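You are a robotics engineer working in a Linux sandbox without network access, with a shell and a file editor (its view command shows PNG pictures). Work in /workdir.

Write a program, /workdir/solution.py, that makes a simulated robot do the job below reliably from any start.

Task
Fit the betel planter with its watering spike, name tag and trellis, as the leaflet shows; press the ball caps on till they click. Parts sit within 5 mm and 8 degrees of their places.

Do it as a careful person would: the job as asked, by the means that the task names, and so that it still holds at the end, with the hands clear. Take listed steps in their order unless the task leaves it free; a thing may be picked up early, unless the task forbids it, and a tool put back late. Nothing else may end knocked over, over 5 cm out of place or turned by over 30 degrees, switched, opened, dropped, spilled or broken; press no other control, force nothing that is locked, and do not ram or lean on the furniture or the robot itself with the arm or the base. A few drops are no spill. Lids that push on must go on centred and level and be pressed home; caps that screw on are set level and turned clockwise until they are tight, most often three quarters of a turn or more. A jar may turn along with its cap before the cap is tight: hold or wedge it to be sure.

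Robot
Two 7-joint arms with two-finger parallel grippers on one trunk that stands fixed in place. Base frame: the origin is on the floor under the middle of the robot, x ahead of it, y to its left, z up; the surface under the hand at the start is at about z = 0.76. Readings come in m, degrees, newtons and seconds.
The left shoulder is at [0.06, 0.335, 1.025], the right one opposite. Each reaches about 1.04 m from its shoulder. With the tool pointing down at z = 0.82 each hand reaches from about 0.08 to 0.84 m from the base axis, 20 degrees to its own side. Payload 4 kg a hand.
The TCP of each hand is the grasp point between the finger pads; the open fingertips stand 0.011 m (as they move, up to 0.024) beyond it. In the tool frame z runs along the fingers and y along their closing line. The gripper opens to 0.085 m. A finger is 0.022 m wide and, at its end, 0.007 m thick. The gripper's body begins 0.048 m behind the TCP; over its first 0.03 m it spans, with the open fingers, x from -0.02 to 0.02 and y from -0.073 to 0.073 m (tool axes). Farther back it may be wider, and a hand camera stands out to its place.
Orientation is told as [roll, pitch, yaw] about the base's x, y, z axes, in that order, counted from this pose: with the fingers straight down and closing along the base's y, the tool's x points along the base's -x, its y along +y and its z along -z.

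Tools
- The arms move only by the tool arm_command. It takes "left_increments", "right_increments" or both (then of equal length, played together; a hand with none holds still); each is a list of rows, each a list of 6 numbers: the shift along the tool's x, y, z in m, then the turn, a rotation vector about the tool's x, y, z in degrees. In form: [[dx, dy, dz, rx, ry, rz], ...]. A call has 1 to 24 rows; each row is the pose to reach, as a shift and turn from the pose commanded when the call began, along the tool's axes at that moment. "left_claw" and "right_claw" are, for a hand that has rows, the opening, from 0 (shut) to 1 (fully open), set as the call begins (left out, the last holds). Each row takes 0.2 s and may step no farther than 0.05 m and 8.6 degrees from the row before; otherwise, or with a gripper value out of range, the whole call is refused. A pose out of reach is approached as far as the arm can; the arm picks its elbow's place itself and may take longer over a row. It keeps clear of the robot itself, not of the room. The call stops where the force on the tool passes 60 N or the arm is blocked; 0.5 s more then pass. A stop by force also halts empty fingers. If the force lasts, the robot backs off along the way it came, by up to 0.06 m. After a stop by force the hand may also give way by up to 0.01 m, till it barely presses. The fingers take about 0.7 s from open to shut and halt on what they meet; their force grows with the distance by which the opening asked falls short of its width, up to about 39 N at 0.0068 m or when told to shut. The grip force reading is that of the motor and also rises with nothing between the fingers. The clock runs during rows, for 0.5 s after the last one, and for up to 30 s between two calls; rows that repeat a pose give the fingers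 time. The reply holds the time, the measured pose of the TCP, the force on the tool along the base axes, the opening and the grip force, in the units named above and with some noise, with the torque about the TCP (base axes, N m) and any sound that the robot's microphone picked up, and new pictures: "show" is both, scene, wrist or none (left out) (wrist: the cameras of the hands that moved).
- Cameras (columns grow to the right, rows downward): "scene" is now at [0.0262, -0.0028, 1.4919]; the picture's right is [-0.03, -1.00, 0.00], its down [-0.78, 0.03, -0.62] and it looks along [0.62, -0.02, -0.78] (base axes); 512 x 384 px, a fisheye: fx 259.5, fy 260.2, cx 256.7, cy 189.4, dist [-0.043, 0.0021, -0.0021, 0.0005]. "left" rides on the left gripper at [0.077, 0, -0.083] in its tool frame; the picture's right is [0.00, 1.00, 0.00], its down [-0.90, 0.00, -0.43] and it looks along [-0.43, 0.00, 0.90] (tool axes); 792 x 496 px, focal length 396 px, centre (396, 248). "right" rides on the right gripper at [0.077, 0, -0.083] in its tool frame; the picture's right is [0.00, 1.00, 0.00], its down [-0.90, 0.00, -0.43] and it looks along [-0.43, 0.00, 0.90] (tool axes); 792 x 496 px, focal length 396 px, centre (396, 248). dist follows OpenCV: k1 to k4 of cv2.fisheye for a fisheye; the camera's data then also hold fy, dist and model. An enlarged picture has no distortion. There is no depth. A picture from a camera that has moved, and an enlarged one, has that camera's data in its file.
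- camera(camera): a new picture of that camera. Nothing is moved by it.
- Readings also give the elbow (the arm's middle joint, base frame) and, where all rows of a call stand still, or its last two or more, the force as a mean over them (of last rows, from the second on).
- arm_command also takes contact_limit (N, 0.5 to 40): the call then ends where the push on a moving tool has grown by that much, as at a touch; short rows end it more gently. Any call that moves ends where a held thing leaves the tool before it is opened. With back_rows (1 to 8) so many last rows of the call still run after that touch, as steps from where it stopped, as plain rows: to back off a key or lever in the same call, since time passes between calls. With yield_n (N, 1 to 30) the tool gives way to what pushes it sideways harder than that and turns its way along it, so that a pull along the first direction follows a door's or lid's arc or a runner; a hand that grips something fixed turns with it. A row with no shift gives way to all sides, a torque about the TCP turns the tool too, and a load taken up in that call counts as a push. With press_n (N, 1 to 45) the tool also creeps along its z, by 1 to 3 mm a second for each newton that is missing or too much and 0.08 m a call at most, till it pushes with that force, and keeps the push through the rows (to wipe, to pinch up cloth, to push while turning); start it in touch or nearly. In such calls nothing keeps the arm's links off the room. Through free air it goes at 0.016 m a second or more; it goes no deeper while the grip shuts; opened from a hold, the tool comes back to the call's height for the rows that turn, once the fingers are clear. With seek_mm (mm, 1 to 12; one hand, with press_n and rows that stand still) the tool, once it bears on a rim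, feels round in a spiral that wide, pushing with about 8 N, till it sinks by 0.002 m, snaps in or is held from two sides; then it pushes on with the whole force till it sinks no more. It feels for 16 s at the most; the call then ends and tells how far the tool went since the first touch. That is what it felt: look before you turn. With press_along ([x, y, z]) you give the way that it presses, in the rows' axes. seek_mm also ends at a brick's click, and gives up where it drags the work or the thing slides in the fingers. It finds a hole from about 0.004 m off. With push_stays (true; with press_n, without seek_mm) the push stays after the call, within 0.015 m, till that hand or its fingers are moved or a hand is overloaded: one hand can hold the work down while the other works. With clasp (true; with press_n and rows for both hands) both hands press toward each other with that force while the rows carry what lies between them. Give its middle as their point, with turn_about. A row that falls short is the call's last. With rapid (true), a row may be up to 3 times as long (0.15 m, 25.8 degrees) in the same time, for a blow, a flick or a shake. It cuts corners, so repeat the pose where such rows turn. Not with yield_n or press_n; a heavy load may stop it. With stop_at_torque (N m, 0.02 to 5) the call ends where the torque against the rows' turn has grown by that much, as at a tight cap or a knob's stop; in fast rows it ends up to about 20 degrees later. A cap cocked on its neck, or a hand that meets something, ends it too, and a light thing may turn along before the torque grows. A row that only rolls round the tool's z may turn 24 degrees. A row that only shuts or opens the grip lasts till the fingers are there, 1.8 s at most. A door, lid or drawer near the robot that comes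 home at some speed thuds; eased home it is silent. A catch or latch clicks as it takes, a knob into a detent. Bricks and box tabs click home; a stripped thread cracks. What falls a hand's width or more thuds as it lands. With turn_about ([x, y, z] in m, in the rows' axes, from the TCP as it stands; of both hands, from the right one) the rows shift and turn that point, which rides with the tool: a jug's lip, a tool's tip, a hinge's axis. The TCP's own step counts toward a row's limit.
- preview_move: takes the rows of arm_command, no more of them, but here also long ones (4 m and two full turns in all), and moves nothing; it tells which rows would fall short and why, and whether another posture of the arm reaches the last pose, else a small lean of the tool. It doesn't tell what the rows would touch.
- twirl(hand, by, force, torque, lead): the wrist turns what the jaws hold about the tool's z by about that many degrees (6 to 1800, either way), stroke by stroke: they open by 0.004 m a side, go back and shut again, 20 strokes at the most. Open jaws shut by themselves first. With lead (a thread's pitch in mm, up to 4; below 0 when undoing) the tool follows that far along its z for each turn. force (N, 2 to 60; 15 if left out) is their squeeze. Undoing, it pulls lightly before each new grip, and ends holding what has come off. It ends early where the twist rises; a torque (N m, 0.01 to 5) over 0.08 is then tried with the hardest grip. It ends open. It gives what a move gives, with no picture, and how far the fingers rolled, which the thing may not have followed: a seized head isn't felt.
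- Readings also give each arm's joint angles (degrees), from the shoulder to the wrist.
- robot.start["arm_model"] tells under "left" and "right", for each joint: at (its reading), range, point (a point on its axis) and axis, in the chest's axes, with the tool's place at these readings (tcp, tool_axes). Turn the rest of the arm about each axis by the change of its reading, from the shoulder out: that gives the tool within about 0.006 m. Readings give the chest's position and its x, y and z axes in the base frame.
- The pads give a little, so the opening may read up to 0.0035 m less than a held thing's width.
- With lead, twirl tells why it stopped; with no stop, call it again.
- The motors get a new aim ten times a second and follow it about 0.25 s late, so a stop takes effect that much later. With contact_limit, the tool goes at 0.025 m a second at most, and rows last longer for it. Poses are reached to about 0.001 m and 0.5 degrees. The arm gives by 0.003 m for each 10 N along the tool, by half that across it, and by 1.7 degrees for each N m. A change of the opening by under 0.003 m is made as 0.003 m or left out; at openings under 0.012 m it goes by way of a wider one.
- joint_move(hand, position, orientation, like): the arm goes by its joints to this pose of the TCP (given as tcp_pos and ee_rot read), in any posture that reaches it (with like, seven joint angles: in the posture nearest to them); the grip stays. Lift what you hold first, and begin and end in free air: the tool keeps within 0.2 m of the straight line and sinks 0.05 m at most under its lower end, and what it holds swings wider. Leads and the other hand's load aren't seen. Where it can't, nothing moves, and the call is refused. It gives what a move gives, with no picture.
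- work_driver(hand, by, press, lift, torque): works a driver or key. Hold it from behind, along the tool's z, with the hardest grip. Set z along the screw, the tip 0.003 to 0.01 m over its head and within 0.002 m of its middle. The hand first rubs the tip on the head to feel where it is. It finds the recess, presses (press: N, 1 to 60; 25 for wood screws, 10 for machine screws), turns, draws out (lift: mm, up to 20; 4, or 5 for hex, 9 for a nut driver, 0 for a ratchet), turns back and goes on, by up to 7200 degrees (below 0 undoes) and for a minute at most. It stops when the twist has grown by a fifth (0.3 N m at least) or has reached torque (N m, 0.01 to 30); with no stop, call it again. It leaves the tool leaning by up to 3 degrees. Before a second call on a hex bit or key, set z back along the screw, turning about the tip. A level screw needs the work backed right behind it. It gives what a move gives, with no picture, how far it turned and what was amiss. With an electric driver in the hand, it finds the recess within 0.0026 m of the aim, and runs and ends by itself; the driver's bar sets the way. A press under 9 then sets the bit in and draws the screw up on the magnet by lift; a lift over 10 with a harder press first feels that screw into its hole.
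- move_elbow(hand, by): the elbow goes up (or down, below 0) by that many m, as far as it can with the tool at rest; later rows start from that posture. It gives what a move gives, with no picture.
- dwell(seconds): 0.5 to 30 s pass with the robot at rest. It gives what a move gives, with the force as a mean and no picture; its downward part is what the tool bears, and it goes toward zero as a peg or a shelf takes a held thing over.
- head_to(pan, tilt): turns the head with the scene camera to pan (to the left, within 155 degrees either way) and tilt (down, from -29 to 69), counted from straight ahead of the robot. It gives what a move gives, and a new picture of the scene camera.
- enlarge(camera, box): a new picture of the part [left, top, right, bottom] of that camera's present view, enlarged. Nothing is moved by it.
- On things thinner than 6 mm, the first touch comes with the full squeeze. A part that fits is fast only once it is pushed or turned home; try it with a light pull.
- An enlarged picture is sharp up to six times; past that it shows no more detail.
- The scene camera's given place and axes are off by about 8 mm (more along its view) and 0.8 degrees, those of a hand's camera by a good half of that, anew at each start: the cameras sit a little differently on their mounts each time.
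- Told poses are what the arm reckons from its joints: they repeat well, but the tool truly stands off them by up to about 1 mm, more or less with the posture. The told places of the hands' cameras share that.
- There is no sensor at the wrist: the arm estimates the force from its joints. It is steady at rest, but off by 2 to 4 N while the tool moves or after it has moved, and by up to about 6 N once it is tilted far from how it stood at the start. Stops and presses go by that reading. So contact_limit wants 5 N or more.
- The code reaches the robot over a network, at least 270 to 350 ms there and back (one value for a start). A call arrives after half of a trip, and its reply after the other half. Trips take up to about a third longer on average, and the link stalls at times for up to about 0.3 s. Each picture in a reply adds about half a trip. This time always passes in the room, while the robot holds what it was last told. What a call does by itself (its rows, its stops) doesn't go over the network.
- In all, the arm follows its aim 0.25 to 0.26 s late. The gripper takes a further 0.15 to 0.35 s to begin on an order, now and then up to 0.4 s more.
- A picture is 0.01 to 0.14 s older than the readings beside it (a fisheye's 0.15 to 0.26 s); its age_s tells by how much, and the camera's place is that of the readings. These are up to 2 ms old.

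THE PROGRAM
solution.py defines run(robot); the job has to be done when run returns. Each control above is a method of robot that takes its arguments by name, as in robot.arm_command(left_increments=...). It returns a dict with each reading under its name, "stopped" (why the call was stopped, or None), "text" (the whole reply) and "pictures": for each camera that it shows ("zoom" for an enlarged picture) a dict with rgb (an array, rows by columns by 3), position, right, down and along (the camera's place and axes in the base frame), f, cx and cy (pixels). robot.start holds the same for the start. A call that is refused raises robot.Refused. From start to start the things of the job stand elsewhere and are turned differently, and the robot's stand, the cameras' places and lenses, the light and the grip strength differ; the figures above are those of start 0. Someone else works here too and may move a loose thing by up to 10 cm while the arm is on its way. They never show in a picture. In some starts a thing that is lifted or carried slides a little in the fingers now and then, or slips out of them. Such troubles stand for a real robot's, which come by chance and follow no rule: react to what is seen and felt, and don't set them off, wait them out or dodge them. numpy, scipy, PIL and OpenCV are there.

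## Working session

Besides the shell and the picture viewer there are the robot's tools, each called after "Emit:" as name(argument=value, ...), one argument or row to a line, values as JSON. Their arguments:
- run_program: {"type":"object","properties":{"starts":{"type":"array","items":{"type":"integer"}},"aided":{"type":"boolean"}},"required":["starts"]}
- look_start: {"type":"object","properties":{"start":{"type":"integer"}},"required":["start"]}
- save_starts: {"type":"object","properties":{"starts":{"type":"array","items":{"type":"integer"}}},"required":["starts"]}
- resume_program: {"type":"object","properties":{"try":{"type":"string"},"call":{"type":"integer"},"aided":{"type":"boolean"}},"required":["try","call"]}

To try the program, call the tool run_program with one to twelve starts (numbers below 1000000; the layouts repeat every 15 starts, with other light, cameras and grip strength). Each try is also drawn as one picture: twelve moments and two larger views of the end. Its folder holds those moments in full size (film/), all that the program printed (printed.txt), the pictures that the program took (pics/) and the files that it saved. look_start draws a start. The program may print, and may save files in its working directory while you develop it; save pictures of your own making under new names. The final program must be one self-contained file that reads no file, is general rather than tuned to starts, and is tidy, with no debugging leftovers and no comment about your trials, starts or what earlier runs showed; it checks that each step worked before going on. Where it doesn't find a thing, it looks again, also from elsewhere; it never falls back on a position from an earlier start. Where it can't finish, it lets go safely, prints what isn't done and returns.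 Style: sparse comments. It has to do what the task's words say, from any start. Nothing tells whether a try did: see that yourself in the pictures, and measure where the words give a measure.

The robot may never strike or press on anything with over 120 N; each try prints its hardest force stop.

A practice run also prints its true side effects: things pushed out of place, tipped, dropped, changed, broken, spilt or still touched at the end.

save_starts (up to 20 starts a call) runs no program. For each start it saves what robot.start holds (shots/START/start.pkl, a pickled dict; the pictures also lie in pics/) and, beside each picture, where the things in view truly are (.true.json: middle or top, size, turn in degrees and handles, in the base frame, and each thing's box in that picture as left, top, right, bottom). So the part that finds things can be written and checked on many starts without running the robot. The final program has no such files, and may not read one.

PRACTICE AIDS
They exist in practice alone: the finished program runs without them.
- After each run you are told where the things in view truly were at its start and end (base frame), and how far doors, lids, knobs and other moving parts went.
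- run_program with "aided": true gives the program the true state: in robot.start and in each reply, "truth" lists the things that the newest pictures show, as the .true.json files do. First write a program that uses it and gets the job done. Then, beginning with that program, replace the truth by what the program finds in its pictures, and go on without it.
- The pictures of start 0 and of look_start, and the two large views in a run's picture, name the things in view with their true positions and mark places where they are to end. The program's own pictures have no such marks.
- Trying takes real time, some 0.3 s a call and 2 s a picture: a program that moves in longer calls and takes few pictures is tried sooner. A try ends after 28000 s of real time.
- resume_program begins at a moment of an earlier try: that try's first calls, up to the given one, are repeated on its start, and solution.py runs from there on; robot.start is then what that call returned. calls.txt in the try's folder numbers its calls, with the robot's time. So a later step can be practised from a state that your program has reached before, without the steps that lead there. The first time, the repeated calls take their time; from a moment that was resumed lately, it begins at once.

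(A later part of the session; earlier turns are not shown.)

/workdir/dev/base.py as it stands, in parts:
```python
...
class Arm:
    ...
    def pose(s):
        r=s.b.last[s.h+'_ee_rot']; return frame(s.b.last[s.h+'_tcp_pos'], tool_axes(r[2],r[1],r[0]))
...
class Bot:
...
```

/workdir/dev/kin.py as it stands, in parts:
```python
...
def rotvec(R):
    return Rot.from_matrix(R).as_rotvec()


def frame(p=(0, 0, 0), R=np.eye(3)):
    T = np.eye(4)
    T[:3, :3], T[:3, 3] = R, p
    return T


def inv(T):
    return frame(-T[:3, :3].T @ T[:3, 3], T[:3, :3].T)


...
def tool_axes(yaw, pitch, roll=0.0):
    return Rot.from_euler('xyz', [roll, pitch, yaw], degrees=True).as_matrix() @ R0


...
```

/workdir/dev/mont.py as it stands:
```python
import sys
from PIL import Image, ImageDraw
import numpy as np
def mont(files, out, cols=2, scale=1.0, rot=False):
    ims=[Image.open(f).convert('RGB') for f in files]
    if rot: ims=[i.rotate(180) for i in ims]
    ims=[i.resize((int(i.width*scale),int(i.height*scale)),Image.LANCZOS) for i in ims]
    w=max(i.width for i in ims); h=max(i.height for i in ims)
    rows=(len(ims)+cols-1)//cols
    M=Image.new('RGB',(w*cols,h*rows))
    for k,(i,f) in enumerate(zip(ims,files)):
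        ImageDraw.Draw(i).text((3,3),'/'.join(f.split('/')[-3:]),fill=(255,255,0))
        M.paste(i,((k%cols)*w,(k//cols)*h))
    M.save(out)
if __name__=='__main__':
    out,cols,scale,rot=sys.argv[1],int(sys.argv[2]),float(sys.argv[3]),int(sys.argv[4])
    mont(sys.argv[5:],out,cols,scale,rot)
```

View /workdir/pics/m.png

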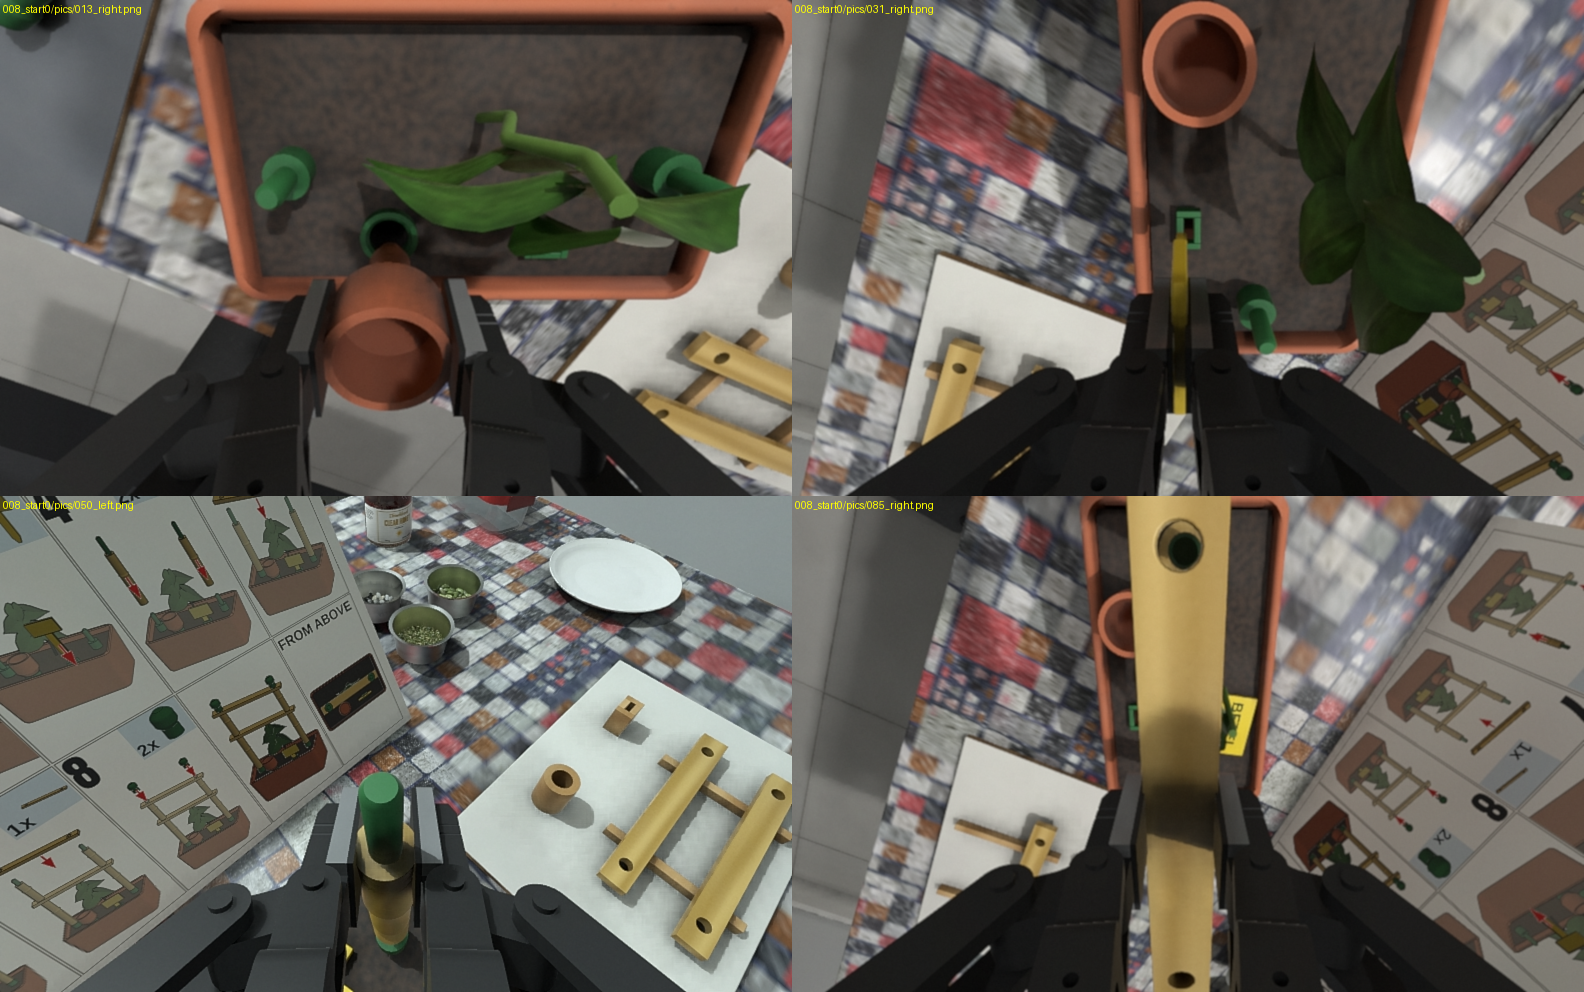

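```bash
cd /workdir && cat > dev/t2.py <<'E'
def hand_axes(heading, tilt):
    return tool_axes(heading + 180, tilt)
def both(b, goals, show='wrist'):
    arms=[b.left,b.right]
    n=1
    for a,T in zip(arms,goals):
        n=max(n,int(np.ceil(np.linalg.norm(T[:3,3]-a.aim[:3,3])/0.04)),int(np.ceil(np.degrees(np.linalg.norm(rotvec(a.aim[:3,:3].T@T[:3,:3])))/7)))
    kw={}
    for a,T in zip(arms,goals):
        rel=inv(a.aim)@T; row=np.r_[rel[:3,3],np.degrees(rotvec(rel[:3,:3]))]
        kw[a.h+'_increments']=[(row*min(i,n)/n).tolist() for i in range(1,n+3)]
    r=b.last=b.r.arm_command(show=show,**kw)
    for a,T in zip(arms,goals):
        a.aim=a.pose if 'out of reach' in r['text'] else T
        print(a.h,((a.pose[:3,3]-T[:3,3])*1e3).round(1),np.degrees(a.q).round(),r['stopped'],r['time'])
    return r
def run(robot):
    b = Bot(robot); log=[dict(robot.start)]; t0=time.time()
    for x,y,z,h,t in ((0.42,0.32,1.08,180,-15),(0.52,0.26,1.08,270,0),(0.56,0.42,1.10,360,15),(0.48,0.30,1.06,360,60),(0.58,0.17,1.10,360,25),(0.55,0.25,1.06,430,0)):
        goals=[frame([x,y,z],hand_axes(h,t)),frame([x,-y,z],hand_axes(-h,t))]
        r=both(b,goals); log.append(dict(r))
    print('real',time.time()-t0)
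    pickle.dump(log,open('log.pkl','wb'))
E
cat dev/kin.py dev/base.py dev/t2.py > solution.py; python - <<'E'
import pickle,numpy as np
s=pickle.load(open('/workdir/shots/0/start.pkl','rb'))
print(s.keys()); print(s['arm_model']['left']); 
for i in range(15):
    s=pickle.load(open(f'/workdir/shots/{i}/start.pkl','rb')); print(i,s['left_tcp_pos'],s['right_tcp_pos'],s['chest position'],s['pictures']['left']['f'],s['pictures']['right']['f'],s['left_joint angles'][6],s['right_joint angles'][6])
E
```

```text
dict_keys(['stopped', 'text', 'time', 'left_tcp_pos', 'left_ee_rot', 'left_force', 'left_moment', 'left_finger_gap', 'left_gripper_force', 'left_joint angles', 'left_elbow', 'right_tcp_pos', 'right_ee_rot', 'right_force', 'right_moment', 'right_finger_gap', 'right_gripper_force', 'right_joint angles', 'right_elbow', 'chest position', 'chest axes', 'head pan, tilt', 'pictures', 'arm_model'])
{'at': [2.56, 10.78, -22.76, 84.17, 4.15, 85.82, 154.8], 'range': [[-175.0, 175.0], [-126.0, 126.0], [-175.0, 175.0], [2.0, 145.0], [-175.0, 175.0], [-117.0, 117.0], [-175.0, 175.0]], 'point': [[0.06, 0.33, -0.1284], [0.0602, 0.3354, 0.0], [0.0998, 0.34, 0.2067], [0.1365, 0.3325, 0.4138], [0.3218, 0.238, 0.3993], [0.4173, 0.1927, 0.3916], [0.4174, 0.1925, 0.2242]], 'axis': [[0.0, 0.0, -1.0], [0.0447, 0.999, 0.0], [0.1869, -0.0084, 0.9823], [0.4208, 0.9042, -0.0724], [0.9021, -0.4256, -0.0719], [0.4267, 0.9044, -0.0001], [0.0008, -0.0005, -1.0]], 'slides': [False, False, False, False, False, False, False], 'tcp': [0.4175, 0.1924, 0.0821], 'tool_axes': [[-1.0, 0.001, -0.0008], [0.001, 1.0, -0.0005], [0.0008, -0.0005, -1.0]]}
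0 [0.4175, 0.1924, 1.107] [0.4383, -0.1399, 1.0464] [-0.0001, 0.0002, 1.0247] 395.9 395.9 154.8 141.6
1 [0.4751, 0.2642, 1.0377] [0.4347, -0.1499, 1.1118] [0.0, -0.0001, 1.0248] 395.9 395.9 157.3 145.6
2 [0.3231, 0.7217, 1.038] [0.372, -0.0537, 1.1309] [-0.0002, -0.0, 1.0248] 395.9 395.9 -115.6 138.5
3 [0.2897, 0.5917, 1.0999] [0.4327, -0.1559, 1.0769] [0.0, -0.0, 1.0247] 395.9 395.9 -131.2 143.8
4 [0.4658, 0.28, 1.0691] [0.4473, -0.1064, 1.1239] [-0.0, 0.0002, 1.0249] 395.9 395.9 151.9 144.0
5 [0.4706, 0.2725, 1.06] [0.4548, -0.0674, 1.1156] [0.0001, -0.0, 1.0249] 395.9 395.9 128.8 141.4
6 [0.4599, 0.3501, 1.1041] [0.3762, -0.01, 1.0411] [0.0001, -0.0003, 1.0246] 395.9 395.9 140.2 134.1
7 [0.4489, 0.3062, 1.1047] [0.4539, -0.0742, 1.1163] [-0.0, -0.0001, 1.0249] 395.9 395.9 167.2 141.9
8 [0.3999, 0.2267, 1.1239] [0.4479, -0.1019, 1.125] [-0.0001, 0.0001, 1.0249] 395.9 395.9 162.1 145.5
9 [0.3655, 0.6901, 1.0391] [0.4298, -0.1624, 1.1061] [-0.0, 0.0, 1.0249] 395.9 395.9 -121.4 145.4
10 [0.4976, 0.218, 1.0523] [0.3602, -0.1097, 1.1429] [0.0, 0.0, 1.0249] 395.9 395.9 146.5 143.8
11 [0.4372, 0.3239, 1.1154] [0.4534, -0.0754, 1.0891] [-0.0, -0.0002, 1.0248] 395.9 395.9 151.9 141.9
12 [0.4425, 0.3149, 1.1105] [0.4404, -0.1319, 1.0441] [0.0, 0.0001, 1.0248] 395.9 395.9 -167.9 139.9
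13 [0.442, 0.3153, 1.1058] [0.3761, -0.02, 1.1189] [-0.0001, 0.0002, 1.0247] 395.9 395.9 139.6 136.0
14 [0.4222, 0.3429, 1.1086] [0.371, -0.4899, 1.1392] [-0.0, -0.0002, 1.0249] 395.9 395.9 141.9 -149.1
```

Emit:
run_program(
  starts=[0,1,2,3,4,5,6,7,8,9,10,11],
  aided=true,
)

```text
start 0: the program ran to its end; ended at 24 s after 6 calls; force stops 0; side effects: none; picture: runs/014_start0/film.png
truly, at the start (base frame, m): betel planter middle [0.612, -0.053, 0.854], turned -61.0 degrees; long cane middle [0.615, 0.346, 0.839], turned -91.0 degrees; rung middle [0.525, -0.373, 0.782], turned -86.0 degrees; short cane middle [0.525, 0.348, 0.812], turned -91.0 degrees; long cane middle [0.613, 0.261, 0.839], turned -91.0 degrees; rung middle [0.585, -0.369, 0.782], turned -86.0 degrees; short cane middle [0.523, 0.263, 0.812], turned -91.0 degrees; watering spike middle [0.45, -0.431, 0.794], turned 64.0 degrees; name tag middle [0.664, -0.423, 0.807], turned -86.0 degrees; ball cap middle [0.567, 0.162, 0.78], turned 145.0 degrees; ball cap middle [0.479, 0.41, 0.78], turned -30.0 degrees; cane board middle [0.553, 0.263, 0.775], turned -91.0 degrees; rung board middle [0.595, -0.368, 0.782], turned -86.0 degrees
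truly, at the end (base frame, m): betel planter middle [0.612, -0.053, 0.854], turned -61.0 degrees; long cane middle [0.615, 0.346, 0.839], turned -91.0 degrees; rung middle [0.525, -0.373, 0.782], turned -86.0 degrees; short cane middle [0.525, 0.348, 0.812], turned -91.0 degrees; long cane middle [0.613, 0.261, 0.839], turned -91.0 degrees; rung middle [0.585, -0.369, 0.782], turned -86.0 degrees; short cane middle [0.523, 0.263, 0.812], turned -91.0 degrees; watering spike middle [0.45, -0.431, 0.794], turned 64.0 degrees; name tag middle [0.664, -0.423, 0.807], turned -86.0 degrees; ball cap middle [0.567, 0.162, 0.78], turned 145.0 degrees; ball cap middle [0.479, 0.41, 0.78], turned -30.0 degrees; cane board middle [0.553, 0.263, 0.775], turned -91.0 degrees; rung board middle [0.595, -0.368, 0.782], turned -86.0 degrees; fresh betel leaf middle [0.821, 0.354, 0.765], its own corners [[0.797, 0.298, 0.764], [0.855, 0.304, 0.765], [0.825, 0.42, 0.764], [0.821, 0.419, 0.764]], 100% lying open; leaflet middle [0.881, -0.053, 0.893], turned -85.0 degrees; steel cup of fennel seeds middle [0.88, -0.35, 0.78], turned -90.0 degrees
left [ 0.1 -0.2  0.1] [ 28.  -5.  24. 106.   3.  63. 175.] None 3.3
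right [0.  0.4 0.2] [ 29.  -5.  25. 106.   4.  63. 175.] None 3.3
left [-0.1 -0.4 -0.1] [ 27.  22.  28.  75. -10.  86.  90.] None 7.5
right [-0.5  0.   0.1] [ 29.  22.  32.  75. -12.  86.  92.] None 7.5
left [-0.6  0.   0. ] [ 23.  20.  51.  81. -22.  73.  28.] None 11.7
right [-0.8  0.3  0.4] [ 25.  20.  55.  81. -24.  74.  30.] None 11.7
left [0.1 0.2 0.2] [-49. -13. -47. 144.  25. -17. -31.] None 16.3
right [ 0.2 -0.1 -0.2] [-52. -13. -49. 144.  29. -18. -35.] None 16.3
left [-0.3  0.1  0.1] [ -8.  20. -43.  83.  29.  62. -40.] None 19.3
right [-0.2  0.4  0.4] [ -4.  19. -38.  83.  28.  62. -39.] None 19.3
left [ 0.2 -0.2  0.2] [ -7.  28. -28.  70.  13.  85. -89.] None 23.1
right [ 0.3  0.2 -0.1] [ -4.  28. -22.  70.  10.  84. -87.] None 23.1
real 27.483261823654175

start 1: the program ran to its end; ended at 28 s after 6 calls; force stops 0; side effects: none; picture: runs/014_start1/film.png
truly, at the start (base frame, m): betel planter middle [0.651, 0.049, 0.854], turned 134.0 degrees; long cane middle [0.63, 0.435, 0.839], turned -90.0 degrees; rung middle [0.487, -0.271, 0.782], turned -88.0 degrees; short cane middle [0.54, 0.435, 0.812], turned -90.0 degrees; long cane middle [0.63, 0.35, 0.839], turned -90.0 degrees; rung middle [0.547, -0.268, 0.782], turned -88.0 degrees; short cane middle [0.54, 0.35, 0.812], turned -90.0 degrees; watering spike middle [0.685, -0.31, 0.794], turned 21.0 degrees; name tag middle [0.625, -0.325, 0.807], turned -88.0 degrees; ball cap middle [0.703, 0.298, 0.775], turned -10.0 degrees; ball cap middle [0.633, 0.498, 0.78], turned -157.0 degrees; cane board middle [0.57, 0.35, 0.775], turned -90.0 degrees; rung board middle [0.557, -0.268, 0.782], turned -88.0 degrees
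truly, at the end (base frame, m): betel planter middle [0.651, 0.049, 0.854], turned 134.0 degrees; long cane middle [0.63, 0.435, 0.839], turned -90.0 degrees; rung middle [0.487, -0.271, 0.782], turned -88.0 degrees; short cane middle [0.54, 0.435, 0.812], turned -90.0 degrees; long cane middle [0.63, 0.35, 0.839], turned -90.0 degrees; rung middle [0.547, -0.268, 0.782], turned -88.0 degrees; short cane middle [0.54, 0.35, 0.812], turned -90.0 degrees; watering spike middle [0.685, -0.31, 0.794], turned 21.0 degrees; name tag middle [0.625, -0.325, 0.807], turned -88.0 degrees; ball cap middle [0.703, 0.298, 0.775], turned -10.0 degrees; ball cap middle [0.633, 0.498, 0.78], turned -157.0 degrees; rung board middle [0.557, -0.268, 0.782], turned -88.0 degrees; cane board middle [0.57, 0.35, 0.775], turned -90.0 degrees; steel cup of fennel seeds middle [0.88, -0.25, 0.78], turned -90.0 degrees; fresh betel leaf middle [0.821, 0.454, 0.765], its own corners [[0.797, 0.398, 0.764], [0.855, 0.404, 0.765], [0.825, 0.52, 0.764], [0.821, 0.519, 0.764]], 100% lying open
left [ 0.1 -0.1  0.3] [ -77.   26. -108.  104.   33.   72.  143.] None 4.6
right [-0.4  0.4 -0.1] [ 29.  -5.  25. 106.   4.  63. 175.] None 4.6
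left [0.  0.5 0.3] [-22.  29. -52.  73.  23.  88.  62.] None 8.8
right [0.2 0.  0.1] [ 29.  22.  32.  74. -11.  86.  92.] None 8.8
left [-0.1  0.2  0.6] [-35.  19. -33.  79.   9.  70.   3.] None 13.0
right [-0.2 -0.3  0. ] [ 23.  20.  52.  80. -23.  74.  29.] None 13.0
left [0.5 0.1 0. ] [ 15.  -9.   3. 144. -35. -18.  29.] None 17.6
right [-0.1  0.  -0.4] [-51. -13. -49. 143.  26. -17. -33.] None 17.6
left [-0.1  0.1  0.2] [-13.  22. -52.  83.  35.  64. -44.] None 23.4
right [ 0.3  0.5 -0.3] [ -6.  20. -40.  83.  29.  62. -40.] None 23.4
left [ 0.1 -0.3  0. ] [-11.  30. -35.  69.  17.  86. -92.] None 27.2
right [0.  0.3 0. ] [ -6.  28. -26.  69.  12.  85. -88.] None 27.2
real 30.898405075073242

start 2: the program crashed; ended at 12 s after 6 calls; force stops 0; side effects: none; picture: runs/014_start2/film.png
truly, at the start (base frame, m): betel planter middle [0.707, 0.144, 0.854], turned -68.0 degrees; long cane middle [0.735, 0.539, 0.839], turned -91.0 degrees; rung middle [0.611, -0.179, 0.782], turned -85.0 degrees; short cane middle [0.645, 0.54, 0.812], turned -91.0 degrees; long cane middle [0.733, 0.454, 0.839], turned -91.0 degrees; rung middle [0.671, -0.174, 0.782], turned -85.0 degrees; short cane middle [0.643, 0.455, 0.812], turned -91.0 degrees; watering spike middle [0.816, -0.09, 0.774], turned -76.0 degrees; name tag middle [0.751, -0.227, 0.807], turned -85.0 degrees; ball cap middle [0.625, 0.586, 0.78], turned 93.0 degrees
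truly, at the end (base frame, m): betel planter middle [0.707, 0.144, 0.854], turned -68.0 degrees; long cane middle [0.735, 0.539, 0.839], turned -91.0 degrees; rung middle [0.611, -0.179, 0.782], turned -85.0 degrees; short cane middle [0.645, 0.54, 0.812], turned -91.0 degrees; long cane middle [0.733, 0.454, 0.839], turned -91.0 degrees; rung middle [0.671, -0.174, 0.782], turned -85.0 degrees; short cane middle [0.643, 0.455, 0.812], turned -91.0 degrees; watering spike middle [0.816, -0.09, 0.774], turned -76.0 degrees; name tag middle [0.751, -0.227, 0.807], turned -85.0 degrees; ball cap middle [0.625, 0.586, 0.78], turned 93.0 degrees; ball cap middle [0.846, 0.31, 0.772], turned -139.0 degrees; rung board middle [0.681, -0.173, 0.782], turned -85.0 degrees; cane board middle [0.673, 0.455, 0.775], turned -91.0 degrees
left [ 0.2 -0.3 -0.2] [ -56.   -4.  -53.  105.   -5.   63. -176.] None 4.3
right [-0.3  0.4  0.2] [ 26.  -5.  22. 106.   3.  63. 175.] None 4.3
left [-43.2  26.9  -1. ] [-132.  -62.  -53.   88.  -62.  117. -175.] None 7.8
right [-38.1 -23.1   0. ] [ 27.  12.  23.  88.  -1.  76. 120.] None 7.8
left [ -83.1 -132.3  -20.7] [-132.  -62.  -53.   88.  -62.  117. -175.] None 9.1
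right [-75.1 129.3 -19. ] [ 26.  12.  24.  87.  -2.  76. 115.] None 9.1
left [ -4.3 -11.5  18. ] [-132.  -62.  -53.   89.  -62.  117. -175.] None 10.4
right [ 5.3  9.7 19.8] [ 26.  11.  25.  90.  -5.  73. 113.] None 10.4
left [-104.4  118.4  -21.9] [-132.  -62.  -53.   89.  -62.  117. -176.] None 11.7
right [ -89.7 -114.5  -18.4] [ 26.  11.  25.  89.  -6.  73. 107.] None 11.7
Traceback (most recent call last):
  File "solution.py", line 180, in run
    r=both(b,goals); log.append(dict(r))
  File "solution.py", line 171, in both
    r=b.last=b.r.arm_command(show=show,**kw)
             ~~~~~~~~~~~~~~~^^^^^^^^^^^^^^^^
Refused: the rows must be a list of 1 to 24 entries

start 3: the program crashed; ended at 14 s after 6 calls; force stops 0; side effects: none; picture: runs/014_start3/film.png
truly, at the start (base frame, m): betel planter middle [0.764, 0.032, 0.854], turned -17.0 degrees; long cane middle [0.721, 0.428, 0.839], turned -82.0 degrees; rung middle [0.62, -0.247, 0.782], turned -90.0 degrees; short cane middle [0.632, 0.416, 0.812], turned -82.0 degrees; long cane middle [0.733, 0.344, 0.839], turned -82.0 degrees; rung middle [0.68, -0.247, 0.782], turned -90.0 degrees; short cane middle [0.644, 0.332, 0.812], turned -82.0 degrees; watering spike middle [0.551, -0.198, 0.794], turned -85.0 degrees; name tag middle [0.755, -0.307, 0.807], turned -90.0 degrees; ball cap middle [0.713, 0.241, 0.78], turned -160.0 degrees; ball cap middle [0.609, 0.251, 0.78], turned -48.0 degrees; rung board middle [0.69, -0.247, 0.782], turned -90.0 degrees
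truly, at the end (base frame, m): betel planter middle [0.764, 0.032, 0.854], turned -17.0 degrees; long cane middle [0.721, 0.428, 0.839], turned -82.0 degrees; rung middle [0.62, -0.247, 0.782], turned -90.0 degrees; short cane middle [0.632, 0.416, 0.812], turned -82.0 degrees; long cane middle [0.733, 0.344, 0.839], turned -82.0 degrees; rung middle [0.68, -0.247, 0.782], turned -90.0 degrees; short cane middle [0.644, 0.332, 0.812], turned -82.0 degrees; watering spike middle [0.551, -0.198, 0.794], turned -85.0 degrees; name tag middle [0.755, -0.307, 0.807], turned -90.0 degrees; ball cap middle [0.713, 0.241, 0.78], turned -160.0 degrees; ball cap middle [0.609, 0.251, 0.78], turned -48.0 degrees; cane board middle [0.673, 0.336, 0.775], turned -82.0 degrees; rung board middle [0.69, -0.247, 0.782], turned -90.0 degrees
left [-0.2  0.5  0.4] [ -55.   -4.  -51.  104.   -5.   63. -176.] None 4.9
right [0.  0.2 0.1] [ -76.   27. -109.  104.   36.   73.  141.] None 4.9
left [-42.4  26.3  -0.8] [-132.  -62.  -53.   88.  -62.  117. -176.] None 8.5
right [-38.3 -23.2  -0.5] [-36.  24. -67.  86.  27.  82.  93.] None 8.5
left [ -82.9 -132.6  -20.2] [-132.  -62.  -53.   88.  -62.  117. -175.] None 10.0
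right [-73.8 129.9 -18.7] [-37.  23. -66.  85.  26.  81.  89.] None 10.0
left [ -4.3 -11.7  18.6] [-132.  -62.  -53.   88.  -62.  117. -175.] None 11.6
right [ 5.6  9.4 20.4] [-41.  22. -66.  87.  23.  77.  86.] None 11.6
left [-104.2  118.4  -21.5] [-132.  -62.  -53.   88.  -62.  117. -176.] None 13.0
right [ -89.5 -113.4  -18.9] [-40.  21. -65.  87.  21.  76.  81.] None 13.0
Traceback (most recent call last):
  File "solution.py", line 180, in run
    r=both(b,goals); log.append(dict(r))
  File "solution.py", line 171, in both
    r=b.last=b.r.arm_command(show=show,**kw)
             ~~~~~~~~~~~~~~~^^^^^^^^^^^^^^^^
Refused: the rows must be a list of 1 to 24 entries

start 4: the program ran to its end; ended at 26 s after 6 calls; force stops 0; side effects: none; picture: runs/014_start4/film.png
truly, at the start (base frame, m): betel planter middle [0.634, 0.058, 0.854], turned -150.0 degrees; long cane middle [0.716, 0.415, 0.839], turned -93.0 degrees; rung middle [0.552, -0.238, 0.782], turned -86.0 degrees; short cane middle [0.626, 0.419, 0.812], turned -93.0 degrees; long cane middle [0.712, 0.33, 0.839], turned -93.0 degrees; rung middle [0.612, -0.234, 0.782], turned -86.0 degrees; short cane middle [0.622, 0.334, 0.812], turned -93.0 degrees; watering spike middle [0.701, -0.358, 0.802], turned 140.0 degrees; name tag middle [0.69, -0.289, 0.807], turned -86.0 degrees; ball cap middle [0.574, 0.387, 0.78], turned 154.0 degrees; ball cap middle [0.579, 0.242, 0.78], turned 86.0 degrees; cane board middle [0.652, 0.333, 0.775], turned -93.0 degrees; rung board middle [0.622, -0.233, 0.782], turned -86.0 degrees
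truly, at the end (base frame, m): betel planter middle [0.634, 0.058, 0.854], turned -150.0 degrees; long cane middle [0.716, 0.415, 0.839], turned -93.0 degrees; rung middle [0.552, -0.238, 0.782], turned -86.0 degrees; short cane middle [0.626, 0.419, 0.812], turned -93.0 degrees; long cane middle [0.712, 0.33, 0.839], turned -93.0 degrees; rung middle [0.612, -0.234, 0.782], turned -86.0 degrees; short cane middle [0.622, 0.334, 0.812], turned -93.0 degrees; watering spike middle [0.701, -0.358, 0.802], turned 140.0 degrees; name tag middle [0.69, -0.289, 0.807], turned -86.0 degrees; ball cap middle [0.574, 0.387, 0.78], turned 154.0 degrees; ball cap middle [0.579, 0.242, 0.78], turned 86.0 degrees; rung board middle [0.622, -0.233, 0.782], turned -86.0 degrees; cane board middle [0.652, 0.333, 0.775], turned -93.0 degrees
left [ 0.4  0.  -0.5] [ -75.   27. -108.  104.   35.   74.  141.] None 4.1
right [ 0.1  0.4 -0.4] [ 30.  -5.  25. 106.   4.  63. 175.] None 4.1
left [0.3 0.  0. ] [-22.  30. -54.  73.  24.  89.  62.] None 8.2
right [-0.1 -0.3  0.4] [ 29.  22.  32.  75. -12.  86.  92.] None 8.2
left [ 0.5 -0.2  0. ] [-36.  19. -34.  79.  10.  70.   2.] None 12.3
right [-0.5  0.  -0.2] [ 24.  21.  54.  81. -24.  74.  31.] None 12.3
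left [0.  0.2 0. ] [ 20.  -9.   9. 145. -35. -19.  29.] None 16.9
right [ 0.1  0.  -0.2] [-50. -13. -47. 143.  29. -17. -34.] None 16.9
left [ 0.3 -0.6 -0.1] [  12.   16.  -14.   83. -164.  -59.  150.] None 22.1
right [0.  0.5 0. ] [ -5.  19. -39.  83.  28.  62. -39.] None 22.1
left [ 0.2 -0.1 -0.3] [  -4.   28.  -23.   70. -170.  -84.   92.] None 25.9
right [ 0.1 -0.2 -0.1] [ -4.  28. -23.  70.  10.  85. -87.] None 25.9
real 29.97976064682007

start 5: the program ran to its end; ended at 27 s after 6 calls; force stops 0; side effects: none; picture: runs/014_start5/film.png
truly, at the start (base frame, m): betel planter middle [0.707, 0.107, 0.854], turned 34.0 degrees; long cane middle [0.662, 0.517, 0.839], turned -89.0 degrees; rung middle [0.548, -0.192, 0.782], turned -87.0 degrees; short cane middle [0.572, 0.515, 0.812], turned -89.0 degrees; long cane middle [0.664, 0.432, 0.839], turned -89.0 degrees; rung middle [0.608, -0.189, 0.782], turned -87.0 degrees; short cane middle [0.574, 0.43, 0.812], turned -89.0 degrees; watering spike middle [0.687, -0.092, 0.802], turned -156.0 degrees; name tag middle [0.686, -0.246, 0.807], turned -87.0 degrees; ball cap middle [0.609, 0.341, 0.78], turned -161.0 degrees; ball cap middle [0.621, 0.291, 0.78], turned -103.0 degrees; cane board middle [0.604, 0.431, 0.775], turned -89.0 degrees; rung board middle [0.618, -0.189, 0.782], turned -87.0 degrees
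truly, at the end (base frame, m): betel planter middle [0.707, 0.107, 0.854], turned 34.0 degrees; long cane middle [0.662, 0.517, 0.839], turned -89.0 degrees; rung middle [0.548, -0.192, 0.782], turned -87.0 degrees; short cane middle [0.572, 0.515, 0.812], turned -89.0 degrees; long cane middle [0.664, 0.432, 0.839], turned -89.0 degrees; rung middle [0.608, -0.189, 0.782], turned -87.0 degrees; short cane middle [0.574, 0.43, 0.812], turned -89.0 degrees; watering spike middle [0.687, -0.092, 0.802], turned -156.0 degrees; name tag middle [0.686, -0.246, 0.807], turned -87.0 degrees; ball cap middle [0.609, 0.341, 0.78], turned -161.0 degrees; ball cap middle [0.621, 0.291, 0.78], turned -103.0 degrees; rung board middle [0.618, -0.189, 0.782], turned -87.0 degrees; cane board middle [0.604, 0.431, 0.775], turned -89.0 degrees
left [ 0.1 -0.2  0.3] [111. -41.  60. 107.  47.  87. 125.] None 3.4
right [0.  0.1 0.4] [ 31.  -5.  27. 106.   4.  63. 175.] None 3.4
left [ 0.1 -0.1  0.4] [149. -33. 112.  75.  31.  91.  57.] None 7.6
right [ 0.4  0.3 -0.1] [ 30.  23.  34.  75. -12.  86.  93.] None 7.6
left [-0.6  0.6  0. ] [130. -21. 128.  81.  16.  71.  -1.] None 11.8
right [ 0.4  0.3 -0.5] [ 25.  20.  55.  81. -24.  74.  30.] None 11.8
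left [ 0.2  0.  -0.6] [  34.  -10.   20.  145.  137.   21. -143.] None 18.4
right [ 0.3 -0.2 -0.4] [-53. -14. -50. 144.  30. -18. -36.] None 18.4
left [-0.2 -0.3 -0.3] [ 22.  15.   0.  84.  11.  58. -26.] None 23.1
right [ 0.3  0.5 -0.2] [ -4.  19. -38.  83.  27.  62. -38.] None 23.1
left [0.2 0.  0.7] [ 17.  26.  13.  70.  -6.  84. -74.] None 26.9
right [ 0.5  0.3 -0.8] [ -3.  28. -21.  70.  10.  84. -87.] None 26.9
real 30.803681135177612

start 6: the program ran to its end; ended at 28 s after 6 calls; force stops 0; side effects: none; picture: runs/014_start6/film.png
truly, at the start (base frame, m): betel planter middle [0.659, 0.16, 0.854], turned -16.0 degrees; long cane middle [0.672, 0.565, 0.839], turned -86.0 degrees; rung middle [0.577, -0.16, 0.782], turned -75.0 degrees; short cane middle [0.582, 0.559, 0.812], turned -86.0 degrees; long cane middle [0.678, 0.48, 0.839], turned -86.0 degrees; rung middle [0.635, -0.144, 0.782], turned -75.0 degrees; short cane middle [0.588, 0.475, 0.812], turned -86.0 degrees; watering spike middle [0.597, -0.007, 0.802], turned 102.0 degrees; name tag middle [0.724, -0.182, 0.807], turned -75.0 degrees; ball cap middle [0.677, 0.608, 0.78], turned -155.0 degrees; ball cap middle [0.637, 0.545, 0.78], turned 175.0 degrees; cane board middle [0.618, 0.477, 0.775], turned -86.0 degrees; rung board middle [0.645, -0.141, 0.782], turned -75.0 degrees
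truly, at the end (base frame, m): betel planter middle [0.659, 0.16, 0.854], turned -16.0 degrees; long cane middle [0.672, 0.565, 0.839], turned -86.0 degrees; rung middle [0.577, -0.16, 0.782], turned -75.0 degrees; short cane middle [0.582, 0.559, 0.812], turned -86.0 degrees; long cane middle [0.678, 0.48, 0.839], turned -86.0 degrees; rung middle [0.635, -0.144, 0.782], turned -75.0 degrees; short cane middle [0.588, 0.475, 0.812], turned -86.0 degrees; watering spike middle [0.597, -0.007, 0.802], turned 102.0 degrees; name tag middle [0.724, -0.182, 0.807], turned -75.0 degrees; rung board middle [0.645, -0.141, 0.782], turned -75.0 degrees; cane board middle [0.618, 0.477, 0.775], turned -86.0 degrees; leaflet middle [0.932, 0.167, 0.893], turned -87.0 degrees
left [-0.2 -0.3 -0.3] [109. -38.  61. 107.  45.  84. 128.] None 3.2
right [-0.2 -0.3  0.1] [ 26.  -5.  22. 107.   3.  63. 176.] None 3.2
left [-0.3  0.2 -0.7] [149. -32. 114.  76.  29.  90.  58.] None 7.5
right [-0.3 -0.2 -0.5] [ 27.  22.  29.  75. -10.  86.  91.] None 7.5
left [-0.4 -0.4 -0.3] [132. -20. 132.  81.  15.  71.   1.] None 11.7
right [-0.3  0.   0.1] [ 22.  20.  50.  81. -22.  73.  28.] None 11.7
left [ 0.  -0.1 -0.9] [  33.  -10.   19.  145.  137.   21. -143.] None 18.1
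right [-0.1 -0.6 -0.4] [-48. -13. -46. 143.  24. -16. -30.] None 18.1
left [-0.5 -0.8 -0.5] [ 22.  15.   0.  84.  11.  58. -26.] None 23.2
right [ 0.1  0.  -0.1] [ -9.  21. -46.  83.  32.  63. -42.] None 23.2
left [ 0.  -0.6  0.1] [ 16.  26.  11.  71.  -5.  84. -75.] None 27.1
right [0.  0.1 0. ] [ -8.  29. -30.  70.  14.  85. -90.] None 27.1
real 29.67059850692749

start 7: the program ran to its end; ended at 28 s after 6 calls; force stops 0; side effects: none; picture: runs/014_start7/film.png
truly, at the start (base frame, m): betel planter middle [0.6, 0.056, 0.854], turned -139.0 degrees; long cane middle [0.662, 0.479, 0.839], turned -96.0 degrees; rung middle [0.486, -0.249, 0.782], turned -93.0 degrees; short cane middle [0.573, 0.489, 0.812], turned -96.0 degrees; long cane middle [0.653, 0.395, 0.839], turned -96.0 degrees; rung middle [0.546, -0.252, 0.782], turned -93.0 degrees; short cane middle [0.563, 0.405, 0.812], turned -96.0 degrees; watering spike middle [0.661, -0.208, 0.802], turned -112.0 degrees; name tag middle [0.618, -0.316, 0.807], turned -93.0 degrees; ball cap middle [0.552, 0.359, 0.78], turned 39.0 degrees; ball cap middle [0.439, 0.441, 0.771], turned 66.0 degrees; cane board middle [0.593, 0.402, 0.775], turned -96.0 degrees; rung board middle [0.556, -0.252, 0.782], turned -93.0 degrees
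truly, at the end (base frame, m): betel planter middle [0.6, 0.056, 0.854], turned -139.0 degrees; long cane middle [0.662, 0.479, 0.839], turned -96.0 degrees; rung middle [0.486, -0.249, 0.782], turned -93.0 degrees; short cane middle [0.573, 0.489, 0.812], turned -96.0 degrees; long cane middle [0.653, 0.395, 0.839], turned -96.0 degrees; rung middle [0.546, -0.252, 0.782], turned -93.0 degrees; short cane middle [0.563, 0.405, 0.812], turned -96.0 degrees; watering spike middle [0.661, -0.208, 0.802], turned -112.0 degrees; name tag middle [0.618, -0.316, 0.807], turned -93.0 degrees; ball cap middle [0.552, 0.359, 0.78], turned 39.0 degrees; ball cap middle [0.439, 0.441, 0.771], turned 66.0 degrees; rung board middle [0.556, -0.252, 0.782], turned -93.0 degrees; cane board middle [0.593, 0.402, 0.775], turned -96.0 degrees; steel cup of fennel seeds middle [0.88, -0.25, 0.78], turned -90.0 degrees; fresh betel leaf middle [0.821, 0.454, 0.765], its own corners [[0.797, 0.398, 0.764], [0.855, 0.404, 0.765], [0.825, 0.52, 0.764], [0.821, 0.519, 0.764]], 100% lying open
left [ 0.1 -0.5  0.6] [ -76.   26. -107.  104.   34.   73.  143.] None 5.1
right [0.  0.  0.1] [ 30.  -5.  25. 106.   4.  63. 175.] None 5.1
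left [ 0.1  0.4 -0.2] [-22.  29. -52.  72.  23.  89.  62.] None 9.3
right [ 0.3 -0.3 -0.3] [ 29.  22.  32.  75. -12.  86.  92.] None 9.3
left [0.2 0.3 0.7] [-35.  19. -33.  78.  10.  70.   3.] None 13.4
right [0.5 0.2 0.5] [ 25.  21.  55.  81. -24.  74.  30.] None 13.4
left [ 0.  -0.1 -0.2] [ 13.  -9.   2. 145. -34. -18.  27.] None 18.1
right [ 0.4 -0.2  0. ] [-52. -14. -49. 143.  29. -17. -35.] None 18.1
left [0.3 0.2 0.6] [-13.  23. -52.  82.  35.  65. -44.] None 23.9
right [0.  0.1 0.2] [ -5.  19. -38.  83.  27.  62. -38.] None 23.9
left [ 0.  -0.2  0.2] [-11.  30. -36.  69.  17.  86. -92.] None 27.6
right [0.2 0.2 0.6] [ -4.  28. -24.  69.  11.  85. -88.] None 27.6
real 33.433223485946655

start 8: the program ran to its end; ended at 24 s after 6 calls; force stops 0; side effects: none; picture: runs/014_start8/film.png
truly, at the start (base frame, m): betel planter middle [0.594, 0.001, 0.854], turned -35.0 degrees; long cane middle [0.628, 0.426, 0.839], turned -94.0 degrees; rung middle [0.488, -0.349, 0.782], turned -89.0 degrees; short cane middle [0.538, 0.432, 0.812], turned -94.0 degrees; long cane middle [0.623, 0.341, 0.839], turned -94.0 degrees; rung middle [0.548, -0.348, 0.782], turned -89.0 degrees; short cane middle [0.533, 0.347, 0.812], turned -94.0 degrees; watering spike middle [0.639, -0.236, 0.802], turned -152.0 degrees; name tag middle [0.624, -0.407, 0.807], turned -89.0 degrees; ball cap middle [0.637, 0.23, 0.78], turned 106.0 degrees; ball cap middle [0.494, 0.406, 0.78], turned -34.0 degrees; cane board middle [0.563, 0.345, 0.775], turned -94.0 degrees; rung board middle [0.558, -0.348, 0.782], turned -89.0 degrees
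truly, at the end (base frame, m): betel planter middle [0.594, 0.001, 0.854], turned -35.0 degrees; long cane middle [0.628, 0.426, 0.839], turned -94.0 degrees; rung middle [0.488, -0.349, 0.782], turned -89.0 degrees; short cane middle [0.538, 0.432, 0.812], turned -94.0 degrees; long cane middle [0.623, 0.341, 0.839], turned -94.0 degrees; rung middle [0.548, -0.348, 0.782], turned -89.0 degrees; short cane middle [0.533, 0.347, 0.812], turned -94.0 degrees; watering spike middle [0.639, -0.236, 0.802], turned -152.0 degrees; name tag middle [0.624, -0.407, 0.807], turned -89.0 degrees; ball cap middle [0.637, 0.23, 0.78], turned 106.0 degrees; ball cap middle [0.494, 0.406, 0.78], turned -34.0 degrees; rung board middle [0.558, -0.348, 0.782], turned -89.0 degrees; cane board middle [0.563, 0.345, 0.775], turned -94.0 degrees; fresh betel leaf middle [0.821, 0.404, 0.765], its own corners [[0.797, 0.348, 0.764], [0.855, 0.354, 0.765], [0.825, 0.47, 0.764], [0.821, 0.469, 0.764]], 100% lying open; steel cup of fennel seeds middle [0.88, -0.3, 0.78], turned -90.0 degrees
left [-0.5  0.2  0.4] [ 23.  -4.  19. 106.   3.  63. 176.] None 3.2
right [-0.2  0.2  0.2] [ 28.  -5.  24. 106.   3.  63. 175.] None 3.2
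left [ 0.7 -0.4 -0.1] [ 27.  22.  29.  74. -10.  86.  91.] None 7.5
right [-0.4  0.6 -0.6] [ 29.  22.  31.  75. -11.  86.  92.] None 7.5
left [-0.3  0.5 -0.3] [ 23.  20.  51.  81. -23.  74.  29.] None 11.7
right [0.2 0.  0.4] [ 24.  20.  53.  81. -24.  74.  30.] None 11.7
left [-0.2 -0.2 -0.2] [-49. -13. -47. 144.  24. -17. -30.] None 16.2
right [-0.4  0.2  0.5] [-50. -14. -48. 143.  28. -16. -35.] None 16.2
left [0.2 0.4 0.1] [ -7.  20. -42.  83.  29.  62. -40.] None 19.4
right [-0.2  0.4  0.1] [ -6.  19. -40.  83.  28.  62. -39.] None 19.4
left [-0.1 -0.1  0.4] [ -5.  28. -25.  70.  11.  85. -88.] None 23.2
right [-0.8 -0.2 -0.1] [ -4.  28. -23.  70.  10.  84. -87.] None 23.2
real 26.734813690185547

start 9: the program crashed; ended at 15 s after 6 calls; force stops 0; side effects: none; picture: runs/014_start9/film.png
truly, at the start (base frame, m): betel planter middle [0.706, 0.054, 0.854], turned 0.0 degrees; long cane middle [0.676, 0.382, 0.839], turned -89.0 degrees; rung middle [0.56, -0.26, 0.782], turned -78.0 degrees; short cane middle [0.586, 0.381, 0.812], turned -89.0 degrees; long cane middle [0.677, 0.297, 0.839], turned -89.0 degrees; rung middle [0.618, -0.247, 0.782], turned -78.0 degrees; short cane middle [0.587, 0.296, 0.812], turned -89.0 degrees; watering spike middle [0.689, -0.371, 0.802], turned 7.0 degrees; name tag middle [0.704, -0.29, 0.807], turned -78.0 degrees; ball cap middle [0.755, 0.492, 0.771], turned 120.0 degrees; ball cap middle [0.72, 0.347, 0.78], turned -59.0 degrees; rung board middle [0.628, -0.245, 0.782], turned -78.0 degrees
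truly, at the end (base frame, m): betel planter middle [0.706, 0.054, 0.854], turned 0.0 degrees; long cane middle [0.676, 0.382, 0.839], turned -89.0 degrees; rung middle [0.56, -0.26, 0.782], turned -78.0 degrees; short cane middle [0.586, 0.381, 0.812], turned -89.0 degrees; long cane middle [0.677, 0.297, 0.839], turned -89.0 degrees; rung middle [0.618, -0.247, 0.782], turned -78.0 degrees; short cane middle [0.587, 0.296, 0.812], turned -89.0 degrees; watering spike middle [0.689, -0.371, 0.802], turned 7.0 degrees; name tag middle [0.704, -0.29, 0.807], turned -78.0 degrees; ball cap middle [0.755, 0.492, 0.771], turned 120.0 degrees; ball cap middle [0.72, 0.347, 0.78], turned -59.0 degrees; cane board middle [0.617, 0.297, 0.775], turned -89.0 degrees; rung board middle [0.628, -0.245, 0.782], turned -78.0 degrees
left [ 0.1  0.1 -0.2] [ -56.   -4.  -53.  105.   -5.   63. -175.] None 4.8
right [-0.1  0.6 -0.2] [ 26.  -5.  22. 106.   3.  63. 176.] None 4.8
left [-42.7  27.   -0.9] [-132.  -62.  -53.   88.  -62.  118. -175.] None 8.3
right [-38.4 -23.1  -0.4] [ 28.  12.  23.  88.  -1.  76. 120.] None 8.3
left [ -83.1 -132.1  -21.4] [-132.  -62.  -53.   88.  -62.  117. -175.] None 9.8
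right [-74.3 129.4 -18.6] [ 26.  12.  24.  87.  -3.  76. 116.] None 9.8
left [ -3.7 -11.9  18.5] [-132.  -62.  -53.   88.  -62.  117. -176.] None 12.8
right [ 5.5  9.  20.4] [ 55.  16.  66.  90. -17.  76. 126.] None 12.8
left [-103.7  118.4  -21.4] [-132.  -62.  -53.   88.  -62.  117. -176.] None 14.2
right [ -89.5 -114.1  -18.6] [ 55.  17.  67.  90. -19.  76. 120.] None 14.2
Traceback (most recent call last):
  File "solution.py", line 180, in run
    r=both(b,goals); log.append(dict(r))
  File "solution.py", line 171, in both
    r=b.last=b.r.arm_command(show=show,**kw)
             ~~~~~~~~~~~~~~~^^^^^^^^^^^^^^^^
Refused: the rows must be a list of 1 to 24 entries

start 10: the program ran to its end; ended at 26 s after 6 calls; force stops 0; side effects: none; picture: runs/014_start10/film.png
truly, at the start (base frame, m): betel planter middle [0.653, 0.004, 0.854], turned 39.0 degrees; long cane middle [0.618, 0.43, 0.839], turned -89.0 degrees; rung middle [0.521, -0.349, 0.782], turned -93.0 degrees; short cane middle [0.528, 0.429, 0.812], turned -89.0 degrees; long cane middle [0.619, 0.345, 0.839], turned -89.0 degrees; rung middle [0.581, -0.351, 0.782], turned -93.0 degrees; short cane middle [0.529, 0.344, 0.812], turned -89.0 degrees; watering spike middle [0.689, -0.415, 0.802], turned -93.0 degrees; name tag middle [0.653, -0.415, 0.807], turned -93.0 degrees; ball cap middle [0.484, 0.446, 0.78], turned -97.0 degrees; ball cap middle [0.567, 0.215, 0.78], turned 108.0 degrees; cane board middle [0.559, 0.344, 0.775], turned -89.0 degrees
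truly, at the end (base frame, m): betel planter middle [0.653, 0.004, 0.854], turned 39.0 degrees; long cane middle [0.618, 0.43, 0.839], turned -89.0 degrees; rung middle [0.521, -0.349, 0.782], turned -93.0 degrees; short cane middle [0.528, 0.429, 0.812], turned -89.0 degrees; long cane middle [0.619, 0.345, 0.839], turned -89.0 degrees; rung middle [0.581, -0.351, 0.782], turned -93.0 degrees; short cane middle [0.529, 0.344, 0.812], turned -89.0 degrees; watering spike middle [0.689, -0.415, 0.802], turned -93.0 degrees; name tag middle [0.653, -0.415, 0.807], turned -93.0 degrees; ball cap middle [0.484, 0.446, 0.78], turned -97.0 degrees; ball cap middle [0.567, 0.215, 0.78], turned 108.0 degrees; cane board middle [0.559, 0.344, 0.775], turned -89.0 degrees; rung board middle [0.591, -0.352, 0.782], turned -93.0 degrees; fresh betel leaf middle [0.821, 0.404, 0.765], its own corners [[0.797, 0.348, 0.764], [0.855, 0.354, 0.765], [0.825, 0.47, 0.764], [0.821, 0.469, 0.764]], 100% lying open; steel cup of fennel seeds middle [0.88, -0.3, 0.78], turned -90.0 degrees
left [ 0.  -0.3  0. ] [ -76.   26. -107.  104.   34.   73.  143.] None 3.5
right [ 0.1 -0.2 -0.1] [ 27.  -5.  23. 106.   3.  63. 175.] None 3.5
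left [-0.2  0.   0. ] [-22.  29. -53.  73.  23.  89.  62.] None 7.7
right [0.5 0.  0.1] [ 27.  22.  29.  74. -11.  86.  91.] None 7.7
left [ 0.3  0.1 -0.1] [-35.  19. -33.  79.   9.  70.   3.] None 11.8
right [ 0.3 -0.1  0. ] [ 22.  20.  50.  81. -22.  73.  28.] None 11.8
left [ 0.1 -0.4  0.2] [ 12.  -9.   1. 145. -33. -18.  26.] None 16.1
right [-0.4  0.2 -0.6] [-48. -13. -47. 144.  24. -17. -30.] None 16.1
left [ 0.1 -0.2  0.3] [-13.  23. -53.  83.  35.  65. -44.] None 21.9
right [ 0.2  0.2 -0.3] [ -8.  20. -44.  83.  30.  63. -41.] None 21.9
left [0.2 0.3 0.2] [-11.  30. -36.  69.  17.  86. -93.] None 25.6
right [ 0.  -0.2 -0.6] [ -6.  29. -27.  69.  12.  85. -89.] None 25.6
real 30.46971106529236

start 11: the program ran to its end; ended at 26 s after 6 calls; force stops 0; side effects: none; picture: runs/014_start11/film.png
truly, at the start (base frame, m): betel planter middle [0.672, 0.143, 0.854], turned 127.0 degrees; long cane middle [0.631, 0.533, 0.839], turned -90.0 degrees; rung middle [0.516, -0.147, 0.782], turned -89.0 degrees; short cane middle [0.541, 0.532, 0.812], turned -90.0 degrees; long cane middle [0.632, 0.448, 0.839], turned -90.0 degrees; rung middle [0.576, -0.146, 0.782], turned -89.0 degrees; short cane middle [0.542, 0.447, 0.812], turned -90.0 degrees; watering spike middle [0.682, -0.031, 0.802], turned 58.0 degrees; name tag middle [0.652, -0.205, 0.807], turned -89.0 degrees; ball cap middle [0.491, 0.379, 0.78], turned 168.0 degrees; ball cap middle [0.6, 0.392, 0.78], turned -103.0 degrees; rung board middle [0.586, -0.146, 0.782], turned -89.0 degrees; cane board middle [0.572, 0.447, 0.775], turned -90.0 degrees
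truly, at the end (base frame, m): betel planter middle [0.672, 0.143, 0.854], turned 127.0 degrees; long cane middle [0.631, 0.533, 0.839], turned -90.0 degrees; rung middle [0.516, -0.147, 0.782], turned -89.0 degrees; short cane middle [0.541, 0.532, 0.812], turned -90.0 degrees; long cane middle [0.632, 0.448, 0.839], turned -90.0 degrees; rung middle [0.576, -0.146, 0.782], turned -89.0 degrees; short cane middle [0.542, 0.447, 0.812], turned -90.0 degrees; watering spike middle [0.682, -0.031, 0.802], turned 58.0 degrees; name tag middle [0.652, -0.205, 0.807], turned -89.0 degrees; ball cap middle [0.491, 0.379, 0.78], turned 168.0 degrees; rung board middle [0.586, -0.146, 0.782], turned -89.0 degrees; cane board middle [0.572, 0.447, 0.775], turned -90.0 degrees; side plate middle [0.81, -0.435, 0.77], turned -90.0 degrees; steel cup of fennel seeds middle [0.88, -0.15, 0.78], turned -90.0 degrees
left [0.3 0.  0.6] [ -82.   19. -105.  104.   26.   68.  151.] None 3.4
right [0.5 0.1 0. ] [ 29.  -5.  24. 106.   3.  63. 175.] None 3.4
left [-0.1 -0.2 -0.1] [-20.  28. -49.  72.  21.  88.  64.] None 7.5
right [0.  0.  0.3] [ 29.  22.  31.  75. -11.  86.  92.] None 7.5
left [0.2 0.3 0.2] [-33.  19. -30.  79.   8.  70.   4.] None 11.6
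right [ 0.6  0.  -0.2] [ 24.  21.  54.  80. -24.  74.  30.] None 11.6
left [-0.1  0.4  0.2] [ 14.  -9.   3. 145. -34. -18.  27.] None 16.2
right [-0.1  0.1 -0.2] [-51. -13. -48. 143.  29. -17. -34.] None 16.2
left [-0.4  0.2  0.1] [-11.  22. -49.  83.  33.  64. -43.] None 21.9
right [-0.1  0.2 -0.2] [ -5.  19. -40.  83.  28.  62. -39.] None 21.9
left [-0.7  0.3  0.1] [-10.  29. -33.  70.  16.  85. -91.] None 25.6
right [ 0.3  0.8 -0.6] [ -4.  28. -23.  70.  10.  84. -87.] None 25.6
real 29.79109025001526
```

```bash
cd /workdir; ls runs
```

```text
002_start0
003_start0
004_start0
005_start0
006_start0
007_start0
008_start0
009_start0
010_start0
011_start0
012_start0
013_start0
014_start0
014_start1
014_start10
014_start11
014_start2
014_start3
014_start4
014_start5
014_start6
014_start7
014_start8
014_start9
```

```bash
cd /workdir
ls runs/014_start0/pics | grep png; python dev/mont.py pics/m.png 3 0.67 0 $(ls runs/014_start0/pics/00[1-6]_left.png runs/014_start0/pics/00[1-6]_right.png)
```

```text
000_left.png
000_right.png
000_scene.png
001_left.png
001_right.png
002_left.png
002_right.png
004_left.png
004_right.png
005_left.png
005_right.png
007_left.png
007_right.png
008_left.png
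008_right.png
```

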